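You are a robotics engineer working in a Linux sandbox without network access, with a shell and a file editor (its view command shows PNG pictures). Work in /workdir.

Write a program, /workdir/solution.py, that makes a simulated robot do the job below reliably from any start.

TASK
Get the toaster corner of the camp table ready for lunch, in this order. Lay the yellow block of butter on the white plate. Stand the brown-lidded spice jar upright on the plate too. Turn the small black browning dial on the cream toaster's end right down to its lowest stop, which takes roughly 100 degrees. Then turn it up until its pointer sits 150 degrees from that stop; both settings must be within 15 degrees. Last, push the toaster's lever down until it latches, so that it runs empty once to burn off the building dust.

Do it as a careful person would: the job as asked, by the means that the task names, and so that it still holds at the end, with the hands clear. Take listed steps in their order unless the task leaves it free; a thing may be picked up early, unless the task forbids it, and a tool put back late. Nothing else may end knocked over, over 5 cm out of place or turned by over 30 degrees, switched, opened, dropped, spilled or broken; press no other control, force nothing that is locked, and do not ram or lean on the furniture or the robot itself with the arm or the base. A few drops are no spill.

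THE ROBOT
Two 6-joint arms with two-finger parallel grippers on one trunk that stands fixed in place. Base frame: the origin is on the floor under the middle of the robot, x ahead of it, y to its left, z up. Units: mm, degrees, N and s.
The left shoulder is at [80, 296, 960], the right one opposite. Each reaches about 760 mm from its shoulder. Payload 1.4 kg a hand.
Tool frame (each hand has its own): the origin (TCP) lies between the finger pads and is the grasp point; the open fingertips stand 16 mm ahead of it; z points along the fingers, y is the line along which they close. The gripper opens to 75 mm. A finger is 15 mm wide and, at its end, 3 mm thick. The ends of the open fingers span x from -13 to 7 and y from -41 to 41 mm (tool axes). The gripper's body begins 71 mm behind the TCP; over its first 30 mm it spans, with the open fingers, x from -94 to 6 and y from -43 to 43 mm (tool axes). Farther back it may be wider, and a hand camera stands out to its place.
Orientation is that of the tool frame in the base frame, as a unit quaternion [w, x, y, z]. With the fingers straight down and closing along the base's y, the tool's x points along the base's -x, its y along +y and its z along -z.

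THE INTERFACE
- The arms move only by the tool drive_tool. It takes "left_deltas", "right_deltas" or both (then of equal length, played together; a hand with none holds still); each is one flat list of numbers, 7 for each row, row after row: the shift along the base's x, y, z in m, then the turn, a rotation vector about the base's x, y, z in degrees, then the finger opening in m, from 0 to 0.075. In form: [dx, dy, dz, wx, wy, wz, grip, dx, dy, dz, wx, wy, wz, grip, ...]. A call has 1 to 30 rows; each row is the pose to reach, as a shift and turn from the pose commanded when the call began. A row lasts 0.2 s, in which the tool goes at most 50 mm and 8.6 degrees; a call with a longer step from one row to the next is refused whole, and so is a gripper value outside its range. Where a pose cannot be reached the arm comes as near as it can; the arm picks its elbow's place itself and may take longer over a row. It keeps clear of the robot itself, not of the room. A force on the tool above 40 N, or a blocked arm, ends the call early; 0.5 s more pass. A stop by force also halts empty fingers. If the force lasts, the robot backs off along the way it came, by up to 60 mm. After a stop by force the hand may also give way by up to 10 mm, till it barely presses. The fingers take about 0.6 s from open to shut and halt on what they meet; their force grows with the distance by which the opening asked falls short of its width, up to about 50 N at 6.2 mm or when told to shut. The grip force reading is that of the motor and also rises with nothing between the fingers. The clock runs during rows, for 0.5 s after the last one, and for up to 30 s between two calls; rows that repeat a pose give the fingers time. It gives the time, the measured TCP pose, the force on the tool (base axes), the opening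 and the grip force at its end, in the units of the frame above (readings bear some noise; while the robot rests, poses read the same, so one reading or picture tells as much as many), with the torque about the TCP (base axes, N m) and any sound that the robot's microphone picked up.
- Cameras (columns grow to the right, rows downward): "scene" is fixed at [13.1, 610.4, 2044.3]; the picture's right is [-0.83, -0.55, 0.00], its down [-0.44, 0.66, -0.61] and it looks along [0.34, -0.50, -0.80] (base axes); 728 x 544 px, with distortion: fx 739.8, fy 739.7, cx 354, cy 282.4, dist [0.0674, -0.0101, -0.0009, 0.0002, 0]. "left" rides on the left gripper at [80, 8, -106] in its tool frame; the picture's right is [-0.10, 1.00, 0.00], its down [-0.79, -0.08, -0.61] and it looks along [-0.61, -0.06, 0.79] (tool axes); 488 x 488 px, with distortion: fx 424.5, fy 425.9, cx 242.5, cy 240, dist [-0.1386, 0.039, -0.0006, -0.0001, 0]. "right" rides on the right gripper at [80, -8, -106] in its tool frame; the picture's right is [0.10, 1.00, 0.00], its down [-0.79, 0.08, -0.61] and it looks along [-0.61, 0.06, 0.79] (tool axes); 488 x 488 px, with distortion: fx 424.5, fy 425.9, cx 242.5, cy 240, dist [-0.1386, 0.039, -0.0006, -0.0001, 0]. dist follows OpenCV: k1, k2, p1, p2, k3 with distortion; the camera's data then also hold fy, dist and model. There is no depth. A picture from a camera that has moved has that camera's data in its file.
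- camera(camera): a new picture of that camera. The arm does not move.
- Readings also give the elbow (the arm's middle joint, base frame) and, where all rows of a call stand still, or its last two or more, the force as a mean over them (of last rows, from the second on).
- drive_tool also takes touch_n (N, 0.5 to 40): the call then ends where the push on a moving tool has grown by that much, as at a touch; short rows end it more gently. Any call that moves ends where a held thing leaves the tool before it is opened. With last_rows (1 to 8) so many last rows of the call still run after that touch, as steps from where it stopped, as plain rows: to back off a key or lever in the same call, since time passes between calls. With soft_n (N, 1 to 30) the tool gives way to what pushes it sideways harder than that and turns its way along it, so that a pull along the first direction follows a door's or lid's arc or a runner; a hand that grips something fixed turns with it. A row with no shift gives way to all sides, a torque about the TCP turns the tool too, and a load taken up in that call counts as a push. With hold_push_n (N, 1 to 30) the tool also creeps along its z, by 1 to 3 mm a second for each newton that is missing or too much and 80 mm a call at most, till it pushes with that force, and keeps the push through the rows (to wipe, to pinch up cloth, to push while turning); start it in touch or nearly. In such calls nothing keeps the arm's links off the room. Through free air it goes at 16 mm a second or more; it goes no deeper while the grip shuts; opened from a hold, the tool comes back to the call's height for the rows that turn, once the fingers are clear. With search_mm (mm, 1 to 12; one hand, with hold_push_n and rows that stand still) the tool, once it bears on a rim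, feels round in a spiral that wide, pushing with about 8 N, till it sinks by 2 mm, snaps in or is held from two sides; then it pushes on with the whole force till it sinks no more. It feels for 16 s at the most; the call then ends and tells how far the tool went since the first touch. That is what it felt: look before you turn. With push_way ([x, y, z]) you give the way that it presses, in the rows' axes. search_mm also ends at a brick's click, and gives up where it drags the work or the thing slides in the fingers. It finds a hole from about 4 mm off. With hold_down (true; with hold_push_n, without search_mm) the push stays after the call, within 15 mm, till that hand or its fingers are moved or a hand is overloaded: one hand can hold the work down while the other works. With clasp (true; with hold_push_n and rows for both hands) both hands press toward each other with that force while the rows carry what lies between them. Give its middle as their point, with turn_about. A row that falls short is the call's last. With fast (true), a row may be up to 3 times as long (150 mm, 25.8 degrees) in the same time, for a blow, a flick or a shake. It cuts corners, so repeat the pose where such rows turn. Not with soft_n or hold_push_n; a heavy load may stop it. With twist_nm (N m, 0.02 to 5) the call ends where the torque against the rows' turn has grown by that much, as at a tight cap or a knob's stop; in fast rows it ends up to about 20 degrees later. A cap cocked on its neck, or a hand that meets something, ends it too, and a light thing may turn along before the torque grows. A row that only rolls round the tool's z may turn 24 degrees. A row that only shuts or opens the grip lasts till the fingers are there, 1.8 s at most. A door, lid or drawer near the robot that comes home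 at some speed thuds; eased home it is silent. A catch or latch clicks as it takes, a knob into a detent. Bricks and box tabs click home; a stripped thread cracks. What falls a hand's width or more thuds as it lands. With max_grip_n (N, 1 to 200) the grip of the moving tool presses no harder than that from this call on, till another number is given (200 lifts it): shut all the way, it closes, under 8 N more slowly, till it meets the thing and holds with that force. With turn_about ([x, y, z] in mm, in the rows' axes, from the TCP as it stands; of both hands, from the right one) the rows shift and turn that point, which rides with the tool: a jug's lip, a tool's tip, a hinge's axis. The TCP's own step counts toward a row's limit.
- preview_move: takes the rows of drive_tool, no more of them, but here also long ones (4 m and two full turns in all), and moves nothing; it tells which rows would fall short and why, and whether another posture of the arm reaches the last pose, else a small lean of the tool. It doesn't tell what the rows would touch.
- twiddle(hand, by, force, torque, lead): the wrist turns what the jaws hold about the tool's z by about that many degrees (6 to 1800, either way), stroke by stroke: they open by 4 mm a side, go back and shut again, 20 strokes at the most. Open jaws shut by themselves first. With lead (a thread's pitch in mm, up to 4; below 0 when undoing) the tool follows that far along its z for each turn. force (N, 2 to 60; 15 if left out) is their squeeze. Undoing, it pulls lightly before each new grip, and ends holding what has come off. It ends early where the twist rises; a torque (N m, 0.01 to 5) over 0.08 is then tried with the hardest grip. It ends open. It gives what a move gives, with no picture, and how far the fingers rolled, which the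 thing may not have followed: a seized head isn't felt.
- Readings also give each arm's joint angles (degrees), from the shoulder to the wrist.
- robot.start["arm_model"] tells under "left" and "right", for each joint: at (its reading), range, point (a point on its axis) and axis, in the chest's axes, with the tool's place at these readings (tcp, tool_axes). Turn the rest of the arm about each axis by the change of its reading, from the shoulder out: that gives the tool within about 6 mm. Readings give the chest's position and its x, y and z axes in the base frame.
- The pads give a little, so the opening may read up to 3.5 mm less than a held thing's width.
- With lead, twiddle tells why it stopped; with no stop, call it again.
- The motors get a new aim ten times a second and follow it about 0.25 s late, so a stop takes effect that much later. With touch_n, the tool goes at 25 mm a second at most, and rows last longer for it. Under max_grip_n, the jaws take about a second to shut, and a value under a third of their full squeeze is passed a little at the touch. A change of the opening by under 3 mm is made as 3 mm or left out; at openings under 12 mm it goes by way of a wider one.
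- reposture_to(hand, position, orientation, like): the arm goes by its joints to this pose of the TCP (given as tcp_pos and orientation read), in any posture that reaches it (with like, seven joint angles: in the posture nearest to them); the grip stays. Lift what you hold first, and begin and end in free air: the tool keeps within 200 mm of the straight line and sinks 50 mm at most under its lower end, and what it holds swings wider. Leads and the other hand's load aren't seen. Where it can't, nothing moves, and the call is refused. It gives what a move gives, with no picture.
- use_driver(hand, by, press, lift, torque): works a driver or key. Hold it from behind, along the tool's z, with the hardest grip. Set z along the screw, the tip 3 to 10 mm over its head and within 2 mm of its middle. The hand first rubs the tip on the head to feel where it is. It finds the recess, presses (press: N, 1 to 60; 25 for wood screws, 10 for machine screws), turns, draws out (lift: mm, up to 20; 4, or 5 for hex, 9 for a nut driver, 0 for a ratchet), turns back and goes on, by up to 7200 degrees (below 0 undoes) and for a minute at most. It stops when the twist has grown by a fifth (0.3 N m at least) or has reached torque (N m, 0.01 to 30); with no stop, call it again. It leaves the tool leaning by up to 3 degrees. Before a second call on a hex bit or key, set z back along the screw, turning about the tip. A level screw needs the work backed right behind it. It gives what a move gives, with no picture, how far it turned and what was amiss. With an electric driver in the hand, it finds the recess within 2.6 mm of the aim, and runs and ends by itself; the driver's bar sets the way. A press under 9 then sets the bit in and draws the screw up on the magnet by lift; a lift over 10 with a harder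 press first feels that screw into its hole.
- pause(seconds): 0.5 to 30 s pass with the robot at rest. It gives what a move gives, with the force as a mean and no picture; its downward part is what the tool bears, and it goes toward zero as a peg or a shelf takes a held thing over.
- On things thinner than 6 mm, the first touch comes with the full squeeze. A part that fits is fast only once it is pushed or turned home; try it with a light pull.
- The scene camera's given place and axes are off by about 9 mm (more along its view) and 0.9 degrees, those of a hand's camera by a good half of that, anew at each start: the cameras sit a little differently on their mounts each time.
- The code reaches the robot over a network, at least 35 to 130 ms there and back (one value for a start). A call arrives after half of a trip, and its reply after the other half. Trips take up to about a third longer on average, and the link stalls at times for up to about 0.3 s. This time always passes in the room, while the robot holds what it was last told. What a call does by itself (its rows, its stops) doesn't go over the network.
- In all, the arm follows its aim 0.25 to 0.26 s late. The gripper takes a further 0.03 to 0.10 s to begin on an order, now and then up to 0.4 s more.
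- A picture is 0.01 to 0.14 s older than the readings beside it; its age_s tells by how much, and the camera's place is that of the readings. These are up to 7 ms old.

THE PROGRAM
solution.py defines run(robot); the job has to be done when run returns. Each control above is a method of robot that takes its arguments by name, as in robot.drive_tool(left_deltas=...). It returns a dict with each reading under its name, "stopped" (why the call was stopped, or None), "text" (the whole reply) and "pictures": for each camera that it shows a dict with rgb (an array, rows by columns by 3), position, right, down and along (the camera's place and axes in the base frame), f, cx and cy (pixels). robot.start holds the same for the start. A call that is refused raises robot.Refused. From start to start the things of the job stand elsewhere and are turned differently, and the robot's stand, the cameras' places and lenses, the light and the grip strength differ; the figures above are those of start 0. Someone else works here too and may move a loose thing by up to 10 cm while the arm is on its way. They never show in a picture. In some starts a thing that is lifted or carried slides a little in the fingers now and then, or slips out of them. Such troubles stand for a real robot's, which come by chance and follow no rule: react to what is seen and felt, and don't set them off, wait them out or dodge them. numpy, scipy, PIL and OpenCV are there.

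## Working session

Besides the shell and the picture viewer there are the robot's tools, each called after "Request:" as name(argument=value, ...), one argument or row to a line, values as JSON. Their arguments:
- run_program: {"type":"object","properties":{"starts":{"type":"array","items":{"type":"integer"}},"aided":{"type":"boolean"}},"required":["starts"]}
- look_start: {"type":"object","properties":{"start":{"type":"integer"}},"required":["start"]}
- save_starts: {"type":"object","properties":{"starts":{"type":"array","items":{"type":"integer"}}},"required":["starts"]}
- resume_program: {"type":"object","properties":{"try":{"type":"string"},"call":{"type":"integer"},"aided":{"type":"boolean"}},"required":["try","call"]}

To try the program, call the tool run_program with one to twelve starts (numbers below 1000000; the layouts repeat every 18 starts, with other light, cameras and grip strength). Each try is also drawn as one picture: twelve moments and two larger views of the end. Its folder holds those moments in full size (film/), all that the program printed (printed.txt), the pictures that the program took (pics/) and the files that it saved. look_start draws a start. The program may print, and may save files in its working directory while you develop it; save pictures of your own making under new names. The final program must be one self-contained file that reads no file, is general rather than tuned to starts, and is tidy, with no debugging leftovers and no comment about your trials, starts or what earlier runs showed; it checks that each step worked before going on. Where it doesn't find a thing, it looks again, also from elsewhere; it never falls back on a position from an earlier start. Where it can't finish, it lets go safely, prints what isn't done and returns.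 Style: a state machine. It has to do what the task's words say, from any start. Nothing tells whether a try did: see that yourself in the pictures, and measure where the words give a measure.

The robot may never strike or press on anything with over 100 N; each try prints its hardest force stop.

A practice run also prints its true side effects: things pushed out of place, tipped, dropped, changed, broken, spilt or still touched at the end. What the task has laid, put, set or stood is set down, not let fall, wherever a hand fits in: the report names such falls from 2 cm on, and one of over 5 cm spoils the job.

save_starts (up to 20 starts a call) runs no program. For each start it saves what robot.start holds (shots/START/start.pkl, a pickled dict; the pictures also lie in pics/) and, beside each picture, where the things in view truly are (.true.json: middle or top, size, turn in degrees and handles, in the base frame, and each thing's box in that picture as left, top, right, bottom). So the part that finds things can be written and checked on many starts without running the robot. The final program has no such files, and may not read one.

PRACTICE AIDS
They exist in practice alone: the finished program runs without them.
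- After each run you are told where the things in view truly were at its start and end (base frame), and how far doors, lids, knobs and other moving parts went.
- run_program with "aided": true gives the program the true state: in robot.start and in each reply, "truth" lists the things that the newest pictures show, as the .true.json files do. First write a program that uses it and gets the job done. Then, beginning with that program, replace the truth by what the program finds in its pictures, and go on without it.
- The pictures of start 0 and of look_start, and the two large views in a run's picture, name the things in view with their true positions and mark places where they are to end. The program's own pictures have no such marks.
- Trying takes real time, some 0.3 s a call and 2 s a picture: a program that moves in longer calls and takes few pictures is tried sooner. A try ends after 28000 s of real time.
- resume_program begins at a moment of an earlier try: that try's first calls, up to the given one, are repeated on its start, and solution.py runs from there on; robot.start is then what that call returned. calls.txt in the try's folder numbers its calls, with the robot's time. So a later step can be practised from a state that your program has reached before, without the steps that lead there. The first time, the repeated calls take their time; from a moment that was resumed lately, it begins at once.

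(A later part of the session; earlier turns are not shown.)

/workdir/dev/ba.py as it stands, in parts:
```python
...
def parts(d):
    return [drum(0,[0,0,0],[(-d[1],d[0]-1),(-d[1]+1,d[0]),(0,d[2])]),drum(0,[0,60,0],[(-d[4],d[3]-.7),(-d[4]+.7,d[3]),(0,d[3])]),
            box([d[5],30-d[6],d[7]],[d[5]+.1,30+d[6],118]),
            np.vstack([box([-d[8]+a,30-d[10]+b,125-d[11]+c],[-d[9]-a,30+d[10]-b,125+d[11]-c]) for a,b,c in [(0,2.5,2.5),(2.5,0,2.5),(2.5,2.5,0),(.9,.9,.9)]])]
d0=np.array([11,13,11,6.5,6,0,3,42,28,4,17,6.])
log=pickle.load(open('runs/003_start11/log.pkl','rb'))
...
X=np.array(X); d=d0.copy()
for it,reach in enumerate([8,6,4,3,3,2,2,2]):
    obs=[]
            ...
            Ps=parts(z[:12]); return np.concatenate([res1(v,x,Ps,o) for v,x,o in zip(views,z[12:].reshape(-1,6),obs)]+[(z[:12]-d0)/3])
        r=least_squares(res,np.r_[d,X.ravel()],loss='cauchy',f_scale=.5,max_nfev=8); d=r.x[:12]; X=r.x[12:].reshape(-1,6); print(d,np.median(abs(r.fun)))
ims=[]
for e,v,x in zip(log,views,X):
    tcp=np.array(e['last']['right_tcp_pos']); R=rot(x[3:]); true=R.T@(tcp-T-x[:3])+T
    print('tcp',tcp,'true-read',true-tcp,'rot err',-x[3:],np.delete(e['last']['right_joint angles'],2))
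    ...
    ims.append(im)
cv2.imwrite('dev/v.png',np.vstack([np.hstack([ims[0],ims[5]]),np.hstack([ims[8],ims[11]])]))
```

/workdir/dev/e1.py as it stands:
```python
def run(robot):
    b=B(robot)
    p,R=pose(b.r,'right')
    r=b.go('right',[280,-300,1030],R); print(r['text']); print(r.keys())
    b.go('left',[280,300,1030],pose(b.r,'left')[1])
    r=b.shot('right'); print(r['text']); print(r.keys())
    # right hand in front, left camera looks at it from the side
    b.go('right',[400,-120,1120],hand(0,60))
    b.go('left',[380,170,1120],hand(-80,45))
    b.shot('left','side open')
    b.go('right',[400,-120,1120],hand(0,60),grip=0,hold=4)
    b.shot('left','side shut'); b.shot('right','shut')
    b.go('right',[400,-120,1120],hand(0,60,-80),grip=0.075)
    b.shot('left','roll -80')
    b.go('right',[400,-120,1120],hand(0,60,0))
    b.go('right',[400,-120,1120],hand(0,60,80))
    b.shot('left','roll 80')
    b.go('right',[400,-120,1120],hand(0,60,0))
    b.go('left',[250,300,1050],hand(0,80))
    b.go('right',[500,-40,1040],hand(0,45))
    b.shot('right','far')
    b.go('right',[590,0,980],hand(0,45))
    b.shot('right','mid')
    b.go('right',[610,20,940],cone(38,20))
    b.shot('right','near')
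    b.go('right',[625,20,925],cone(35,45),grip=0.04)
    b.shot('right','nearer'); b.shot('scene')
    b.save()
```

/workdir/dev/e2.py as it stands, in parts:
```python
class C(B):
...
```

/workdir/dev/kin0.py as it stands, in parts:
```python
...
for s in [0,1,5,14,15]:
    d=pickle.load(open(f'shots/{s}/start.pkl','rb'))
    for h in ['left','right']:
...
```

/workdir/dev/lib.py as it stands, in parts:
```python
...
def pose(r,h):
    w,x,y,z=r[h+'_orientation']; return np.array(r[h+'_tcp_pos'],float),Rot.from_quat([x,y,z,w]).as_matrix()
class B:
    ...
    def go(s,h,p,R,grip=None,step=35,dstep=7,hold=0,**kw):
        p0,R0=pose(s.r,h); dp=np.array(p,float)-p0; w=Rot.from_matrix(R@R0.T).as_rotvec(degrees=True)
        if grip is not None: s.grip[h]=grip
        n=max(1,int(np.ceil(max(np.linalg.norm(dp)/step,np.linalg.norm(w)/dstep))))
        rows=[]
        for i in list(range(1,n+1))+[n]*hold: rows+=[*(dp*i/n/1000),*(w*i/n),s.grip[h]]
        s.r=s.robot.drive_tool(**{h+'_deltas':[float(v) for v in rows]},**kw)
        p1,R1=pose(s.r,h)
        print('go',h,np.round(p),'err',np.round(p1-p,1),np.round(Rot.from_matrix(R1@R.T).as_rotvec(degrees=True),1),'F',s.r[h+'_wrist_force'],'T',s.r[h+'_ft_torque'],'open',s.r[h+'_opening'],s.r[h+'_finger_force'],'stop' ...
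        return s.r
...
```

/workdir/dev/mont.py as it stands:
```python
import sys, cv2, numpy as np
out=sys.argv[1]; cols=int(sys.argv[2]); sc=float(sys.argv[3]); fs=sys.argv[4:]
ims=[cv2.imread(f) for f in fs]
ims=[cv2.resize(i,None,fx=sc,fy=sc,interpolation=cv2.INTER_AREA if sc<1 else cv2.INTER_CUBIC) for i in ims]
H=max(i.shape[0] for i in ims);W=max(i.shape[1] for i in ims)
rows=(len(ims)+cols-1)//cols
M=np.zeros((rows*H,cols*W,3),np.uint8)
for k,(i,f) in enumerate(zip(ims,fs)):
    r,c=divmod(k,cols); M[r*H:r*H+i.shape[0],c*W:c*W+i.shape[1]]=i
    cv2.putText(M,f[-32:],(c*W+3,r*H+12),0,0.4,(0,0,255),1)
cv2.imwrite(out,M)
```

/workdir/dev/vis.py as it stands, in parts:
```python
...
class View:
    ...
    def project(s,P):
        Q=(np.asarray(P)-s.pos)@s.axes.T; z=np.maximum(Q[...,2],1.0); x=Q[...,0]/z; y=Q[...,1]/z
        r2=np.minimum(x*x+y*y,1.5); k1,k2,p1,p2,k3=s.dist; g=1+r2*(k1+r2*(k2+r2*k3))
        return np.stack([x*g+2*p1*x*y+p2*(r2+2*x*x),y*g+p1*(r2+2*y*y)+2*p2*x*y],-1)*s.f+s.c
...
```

View /workdir/dev/v.png

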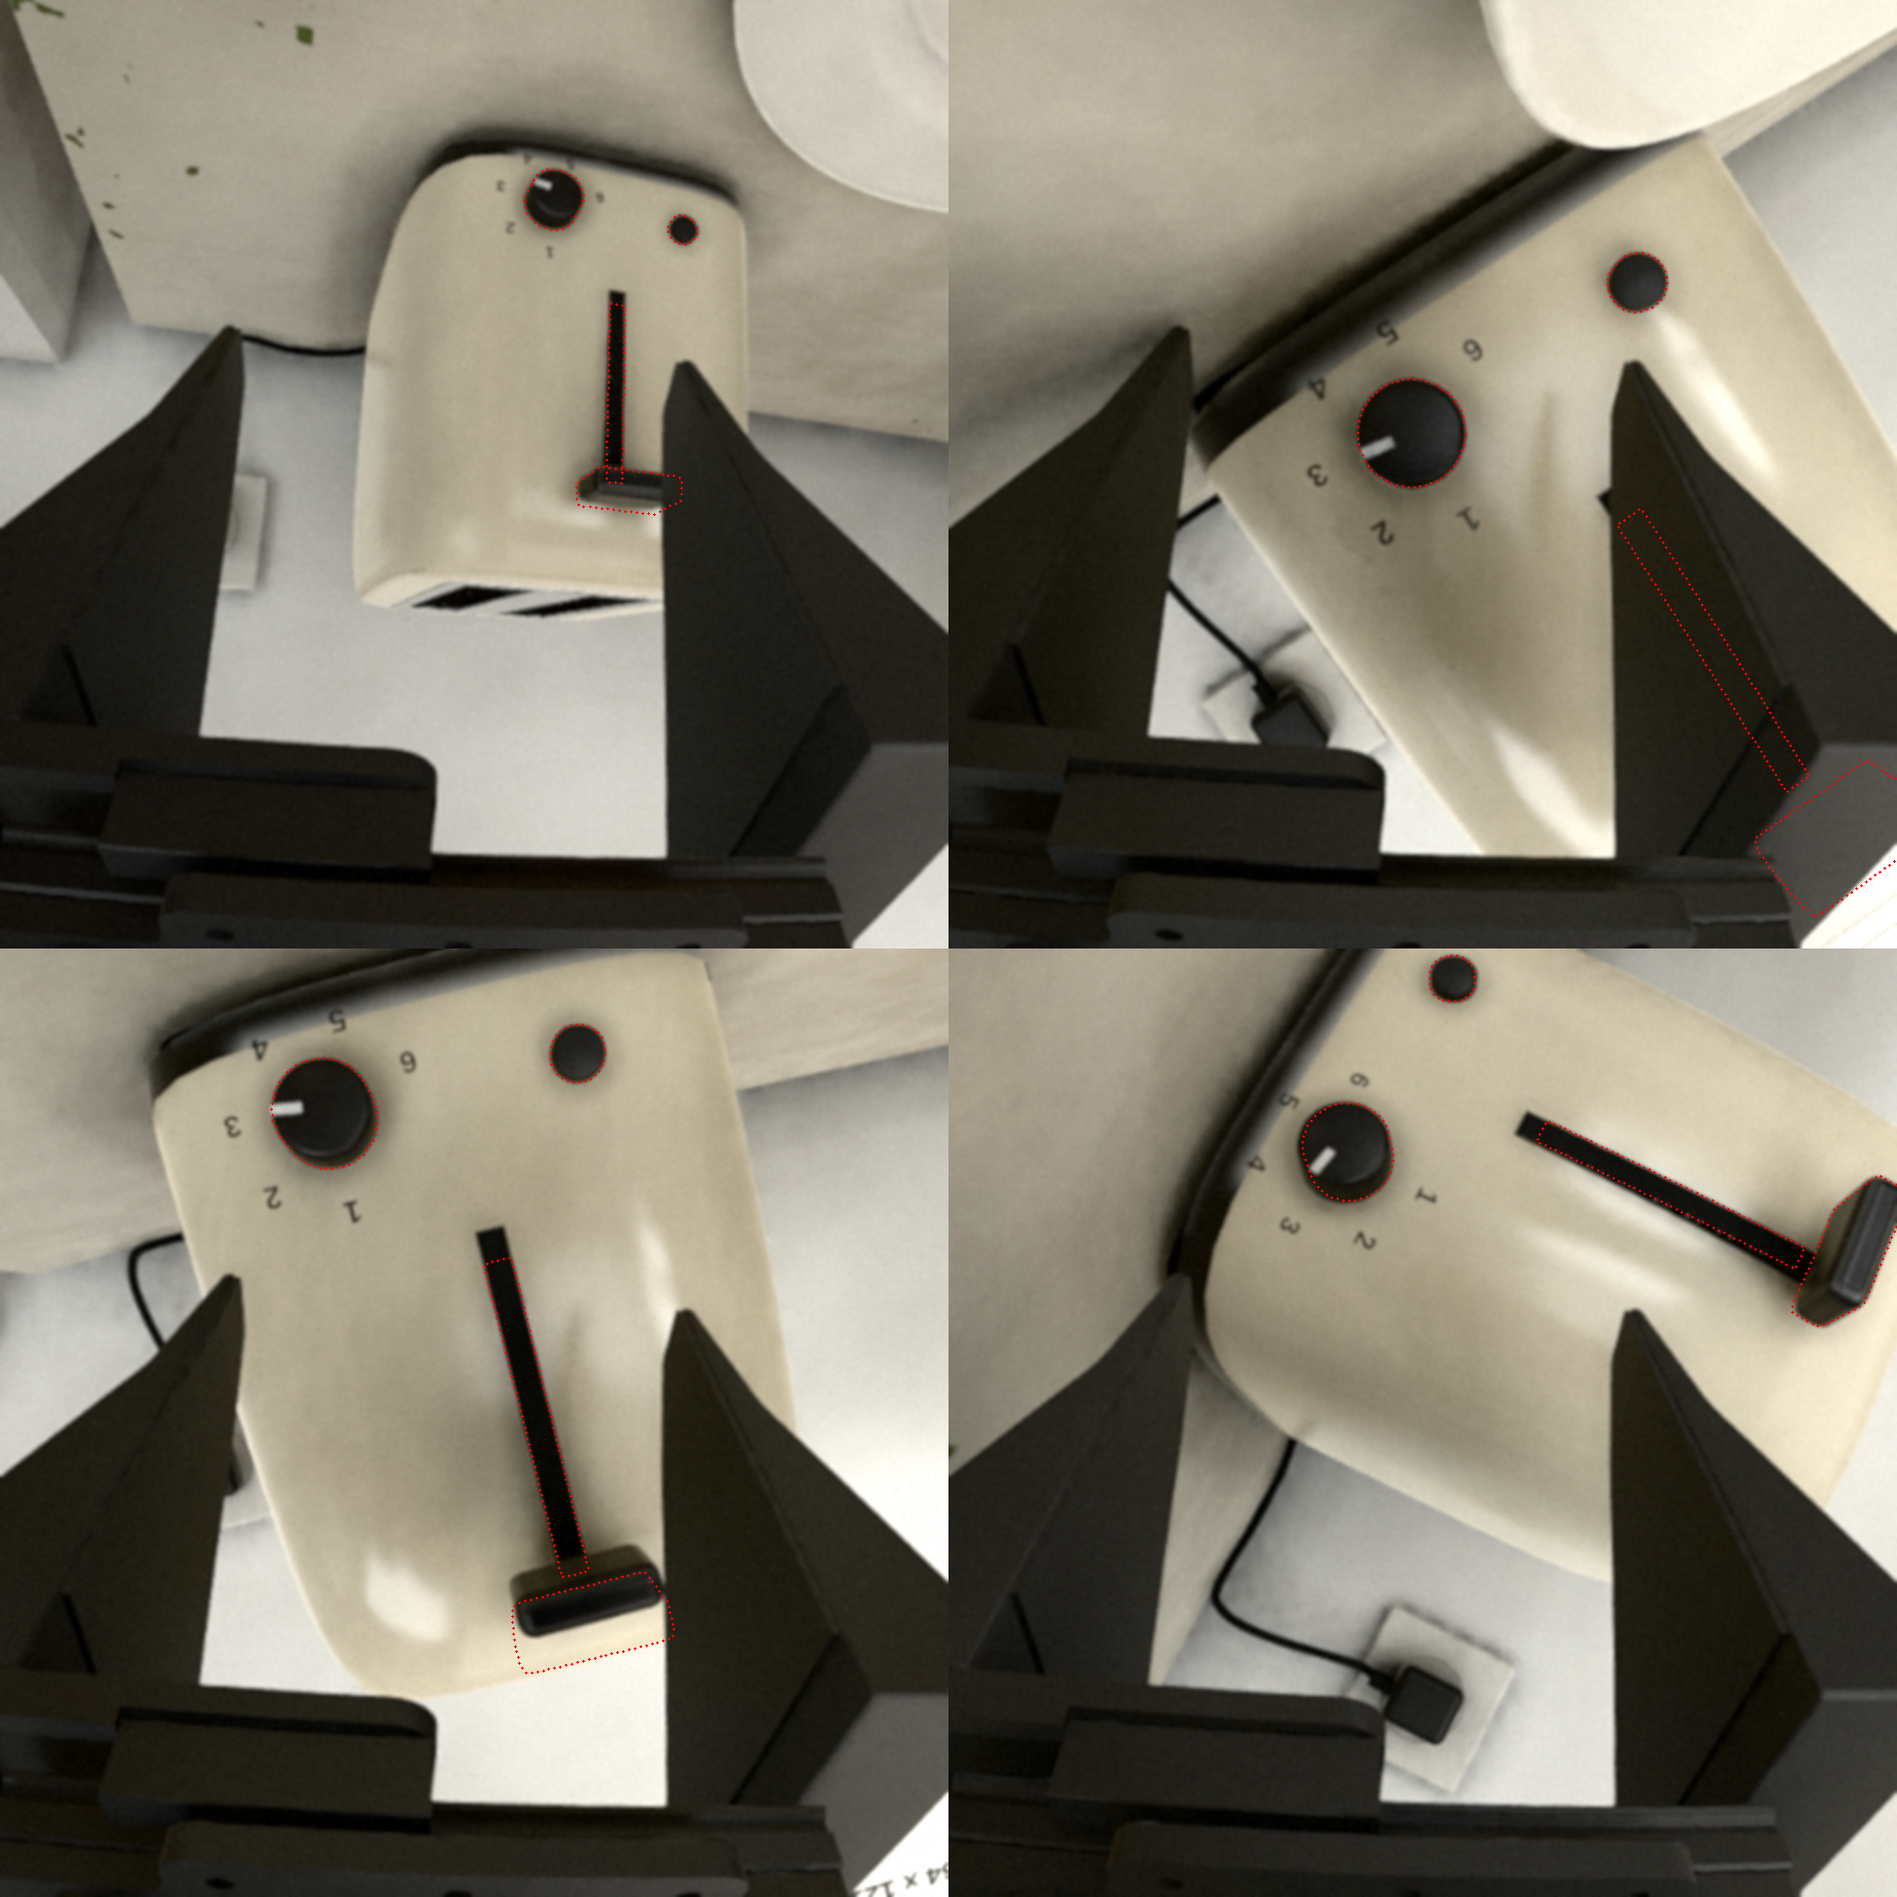

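```bash
cd /workdir; python3 - <<'E'
s=open('dev/ba.py').read()
s=s.replace("125-d[11]+c","d[12]-d[11]+c").replace("125+d[11]-c","d[12]+d[11]-c").replace("30+d[6],118]","30+d[6],115]")
s=s.replace("d0=np.array([11,13,11,6.5,6,0,3,42,28,4,17,6.])","d0=np.array([11.2,13,11.4,6.3,5,-1,3.2,35,28,4,17,5.5,119.5])").replace("z[:12]","z[:13]").replace("z[12:]","z[13:]").replace("r.x[:12]","r.x[:13]").replace("r.x[12:]","r.x[13:]")
s=s.replace("[8,6,4,3,3,2,2,2]","[8,6,4,4,3,3,2,2,2]").replace("np.vstack([np.hstack([ims[0],ims[5]]),np.hstack([ims[8],ims[11]])])","np.hstack([ims[8],ims[11]])")
open('dev/ba.py','w').write(s)
E
time python3 dev/ba.py
```

```text
[ 11.32  11.21  11.44   6.3    3.99  -0.81   3.45  34.65  26.95   4.01  16.5    4.85 120.05] 0.22278286805949343
[ 11.27  10.51  11.46   6.29   3.86  -0.92   3.48  34.39  26.53   4.49  16.42   4.83 119.59] 0.18008322854376535
[ 11.25  10.3   11.48   6.29   3.74  -1.     3.48  34.33  27.09   5.18  16.4    4.84 119.25] 0.1693092600221158
[ 11.24  10.27  11.48   6.29   3.73  -1.04   3.48  34.32  27.04   5.26  16.43   4.85 119.26] 0.13802013729356308
[ 11.23  10.26  11.49   6.29   3.72  -1.02   3.48  34.32  27.07   4.97  16.43   4.8  119.26] 0.13706752568823877
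[ 11.24  10.23  11.48   6.3    3.71  -1.05   3.47  34.33  27.37   5.06  16.46   4.75 119.23] 0.13480667513594802
tcp [ 502.3  -42.2 1074.4] true-read [ 0.98  0.89 -5.54] rot err [-1.25  0.7  -0.94] [ 33.3  35.2  42.1  64.9 104.3  18.9]
tcp [ 559.2   -3.  1013.5] true-read [10.07 14.57 21.27] rot err [-4.51 12.34 -6.8 ] [ 34.2  46.1  40.6  51.2 106.7  18.3]
tcp [557.3  -3.4 998.7] true-read [ 0.79  2.6  -4.92] rot err [-1.55  1.51 -0.76] [ 34.3  45.1  45.4  48.1 107.1  17.9]
tcp [599.8   8.7 965. ] true-read [-2.32 -1.74 -6.59] rot err [-1.3   0.76 -1.24] [ 34.6  65.4  16.2  56.5 114.5  24.7]
tcp [612.8  20.2 940.4] true-read [-0.12  0.65 -6.92] rot err [-1.35  0.68 -1.3 ] [ 31.5  48.1  60.6  18.3 103.7  34.3]
tcp [617.7  20.2 929. ] true-read [ 2.55 -1.37 -5.6 ] rot err [-0.73  4.56 -0.8 ] [27.9 43.9 79.4 -6.2 93.6 47. ]
tcp [618.7  23.2 944.3] true-read [ 4.52 -2.14 -8.97] rot err [-0.7   0.73 -0.2 ] [ 25.1  43.6  89.2 -26.7  84.1  62.5]
tcp [618.2  21.  934. ] true-read [ 3.84 -3.86 -8.03] rot err [-0.91  0.56 -0.56] [ 28.8  42.7  84.5 -14.6  96.9  48.5]
tcp [601.3  37.9 989.1] true-read [ 1.28 -1.86 -7.21] rot err [-1.1   0.33 -0.62] [ 35.3  42.2  65.1  12.8 111.1  34.9]
tcp [ 600.6   43.7 1021.5] true-read [-2.56 -2.54 -9.05] rot err [-1.19 -0.36 -0.49] [ 37.5  61.   17.8  49.3 117.   28.7]
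tcp [ 590.6   35.1 1004. ] true-read [-0.26 -0.68 -9.79] rot err [-1.13  0.12 -0.47] [31.9 36.4 73.7  7.9 99.3 46.5]
tcp [601.1 -34.9 973.9] true-read [ 5.22 -1.4  -7.8 ] rot err [-0.53  0.7  -0.79] [ 15.3  37.5  91.7 -19.   62.1  65. ]
tcp [ 600.2   19.5 1045.9] true-read [ 4.14 -2.03 -4.8 ] rot err [-1.88  3.91 -1.78] [25.1 59.1 15.5 55.6 79.9 46.2]
tcp [559.8  51.6 955.4] true-read [ 2.01 -1.81 -7.5 ] rot err [-1.43 -0.05 -0.4 ] [ 41.5  44.8  62.6  23.3 122.7  35.8]
tcp [ 401.2 -109.1 1035.6] true-read [ 1.05  3.25 -5.28] rot err [-1.75  0.68 -1.04] [26.7 16.6 73.2 68.1 87.7 13.7]
real	0m18.565s
user	0m22.015s
sys	0m1.037s
```

View /workdir/dev/v.png

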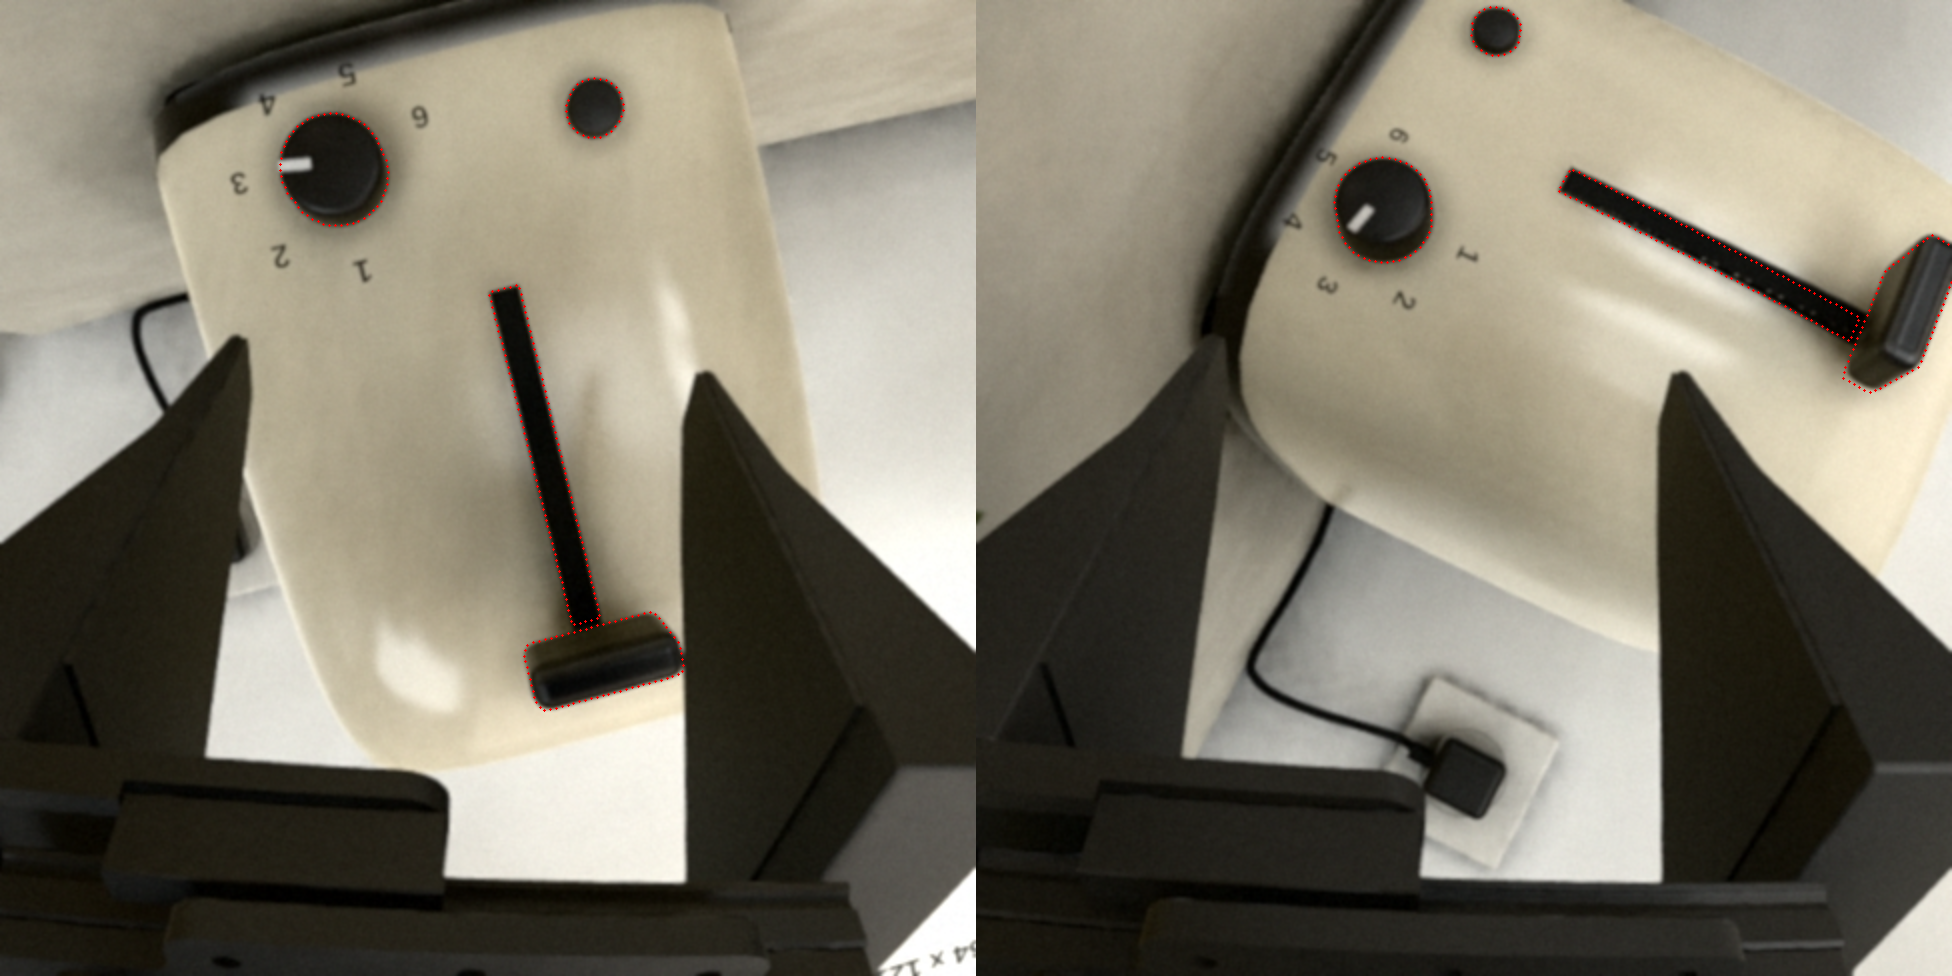

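```bash
cd /workdir; cat > dev/handshape.py <<'E'
import sys; sys.path.insert(0,'dev')
from vis import *
import pickle
log=pickle.load(open('runs/002_start2/log.pkl','rb'))
def pose(r,h):
    w,x,y,z=r[h+'_orientation']; return np.array(r[h+'_tcp_pos'],float),Rot.from_quat([x,y,z,w]).as_matrix()
ims=[]
for tag,plane,tip in [('side shut','xz',None),('roll -80','yz',None),('roll 80','yz',None)]:
    e=[e for e in log if e['tag']==tag][0]; v=View(e['pic']); p,R=pose(e['last'],'right')
    a,b=np.meshgrid(np.arange(-150,150,.5),np.arange(60,-260,-.5))
    P=np.stack([a,0*a,b],-1) if plane=='xz' else np.stack([0*a,a,b],-1)
    px=v.project(P@R.T+p).astype(np.float32)
    im=cv2.remap((255*(v.rgb/255)**.45).astype('uint8')[...,::-1],px,None,cv2.INTER_CUBIC).copy()
    for k in range(-140,150,20):
        cv2.line(im,(int((k+150)*2),0),(int((k+150)*2),640),(0,255,0) if k else (0,0,255),1); cv2.putText(im,str(k),(int((k+150)*2),10),0,.35,(0,0,255))
    for k in range(-240,60,20):
        cv2.line(im,(0,int((60-k)*2)),(600,int((60-k)*2)),(0,255,0) if k else (0,0,255),1); cv2.putText(im,str(k),(0,int((60-k)*2)),0,.35,(0,0,255))
    ims.append(im); print(R.T@(v.pos-p))
row2=[]
for s,c,z in [(3,(560,230),905),(3,(560,230),889),(7,(568,109),889)]:
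    v=View(pickle.load(open(f'shots/{s}/start.pkl','rb'))['pictures']['scene'])
    a,b=np.meshgrid(np.arange(-150,150,.5),np.arange(-150,150,.5))
    px=v.project(np.stack([c[0]+a,c[1]+b,0*a+z],-1)).astype(np.float32)
    g=cv2.remap(v.grey,px,None,cv2.INTER_CUBIC); m=np.median(g); im=cv2.cvtColor(np.clip((g-m)*3+150,0,255).astype('uint8'),cv2.COLOR_GRAY2BGR)
    for k in range(-140,150,20): cv2.line(im,(int((k+150)*2),295),(int((k+150)*2),305),(0,0,255),1)
    row2.append(im)
cv2.imwrite('dev/v.png',np.vstack([np.hstack(ims),np.hstack(row2)]))
E
python3 dev/handshape.py
```

```text
[ 20.84362702 422.24223458 -35.21900832]
[-409.55125353   92.72728321  -45.09392067]
[419.36155195  52.05530828 -39.68152752]
```

View /workdir/dev/v.png

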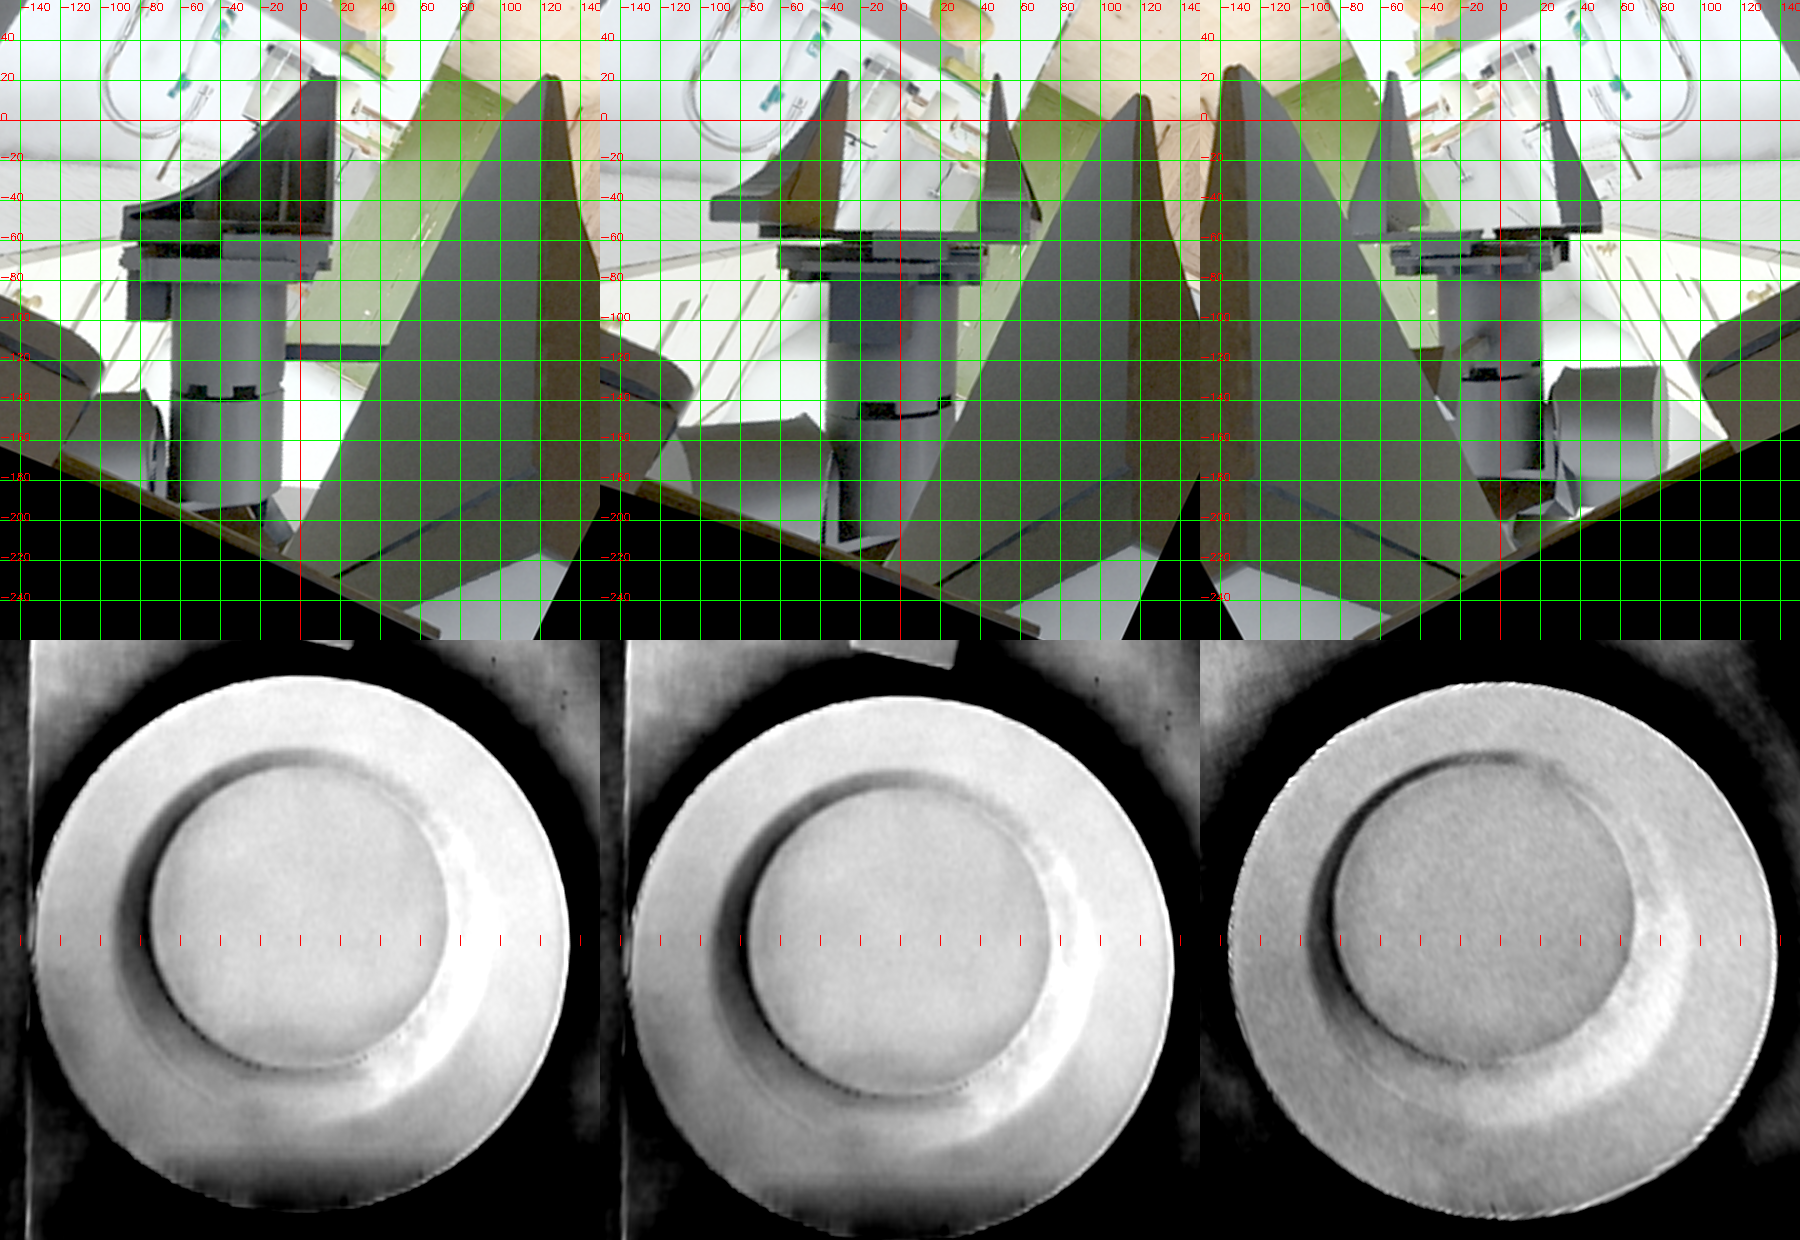

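```bash
cd /workdir; cat > dev/slots.py <<'E'
import sys; sys.path.insert(0,'dev')
from vis import *
import pickle, json
ims=[]
for s in [0,3,4,7,8,9,14,17]:
    v=View(pickle.load(open(f'shots/{s}/start.pkl','rb'))['pictures']['scene'])
    T={t['name']:t for t in json.load(open(f'shots/{s}/pics/000_scene.true.json'))['things']}
    c=np.array(T['toaster lever']['handles'][0])+[14,-30,0]
    a,b=np.meshgrid(np.arange(-60,300,.8),np.arange(-90,150,.8))
    px=v.project(np.stack([c[0]+a,c[1]+b,0*a+1070],-1)).astype(np.float32)
    im=cv2.remap(v.rgb[...,::-1].astype('uint8'),px,None,cv2.INTER_CUBIC).copy()
    for k in range(-40,300,20): cv2.line(im,(int((k+60)/.8),0),(int((k+60)/.8),8 if k%100 else 300),(0,0,255),1)
    for k in range(-80,150,10): cv2.line(im,(0,int((k+90)/.8)),(8 if k!=30 else 450,int((k+90)/.8)),(0,0,255),1)
    ims.append(im)
cv2.imwrite('dev/v.png',np.vstack([np.hstack(ims[:4]),np.hstack(ims[4:])]))
# colours
for s in range(18):
    d=pickle.load(open(f'shots/{s}/start.pkl','rb')); v=View(d['pictures']['scene'])
    T={t['name']:t for t in json.load(open(f'shots/{s}/pics/000_scene.true.json'))['things']}
    g=np.mgrid[400:750:10,-250:250:10].reshape(2,-1).T; px=v.project(np.c_[g,np.full(len(g),880)]).round().astype(int)
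    ok=(px>=0).all(1)&(px<[728,544]).all(1); C=v.rgb[px[ok,1],px[ok,0]]; C=C[C.mean(1)>np.percentile(C.mean(1),30)]
    w=np.median(C/C.mean(1,keepdims=True),0)*np.median(C.mean(1)); out=[s,w.round()]
    for n in ['butter','lid']:
        b=T[n]['box']; P=v.rgb[b[1]:b[3],b[0]:b[2]].reshape(-1,3)/w; k=(P[:,0]-P[:,2])/P[:,0]; P=P[k>np.percentile(k,70)]; m=np.median(P,0); out+=[n,m.round(2)]
    print(*out)
E
python3 dev/slots.py; python3 dev/mont.py dev/v2.png 6 0.6 $(for s in 0 1 2 3 4 5 6 7 8; do echo shots/$s/pics/000_left.png shots/$s/pics/000_right.png; done)
```

```text
0 [172. 162. 142.] butter [1.12 1.01 0.65] lid [0.52 0.33 0.13]
1 [218. 207. 191.] butter [1.06 0.96 0.64] lid [0.54 0.37 0.2 ]
2 [234. 228. 213.] butter [1.09 1.06 0.72] lid [0.54 0.36 0.16]
3 [207. 192. 169.] butter [1.1  1.   0.66] lid [0.52 0.36 0.23]
4 [211. 191. 166.] butter [0.92 0.83 0.53] lid [0.51 0.33 0.14]
5 [179. 174. 157.] butter [1.06 0.96 0.62] lid [0.45 0.29 0.08]
6 [226. 207. 184.] butter [1.06 0.96 0.63] lid [0.51 0.34 0.17]
7 [207. 201. 190.] butter [0.88 0.78 0.48] lid [0.55 0.37 0.21]
8 [220. 209. 189.] butter [1.11 1.02 0.68] lid [0.44 0.3  0.12]
9 [173. 170. 161.] butter [1.08 0.98 0.64] lid [0.5  0.32 0.16]
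10 [182. 167. 147.] butter [0.91 0.82 0.48] lid [0.51 0.34 0.14]
11 [202. 197. 177.] butter [1.02 0.92 0.58] lid [0.52 0.34 0.13]
12 [189. 183. 171.] butter [1.15 1.05 0.71] lid [0.51 0.34 0.18]
13 [204. 199. 182.] butter [1.18 1.08 0.72] lid [0.54 0.36 0.16]
14 [153. 157. 154.] butter [0.98 0.89 0.57] lid [0.53 0.35 0.18]
15 [196. 189. 172.] butter [1.15 1.03 0.67] lid [0.5  0.33 0.15]
16 [227. 218. 207.] butter [1.06 0.95 0.61] lid [0.48 0.32 0.15]
17 [175. 174. 156.] butter [1.06 0.96 0.62] lid [0.46 0.31 0.15]
```

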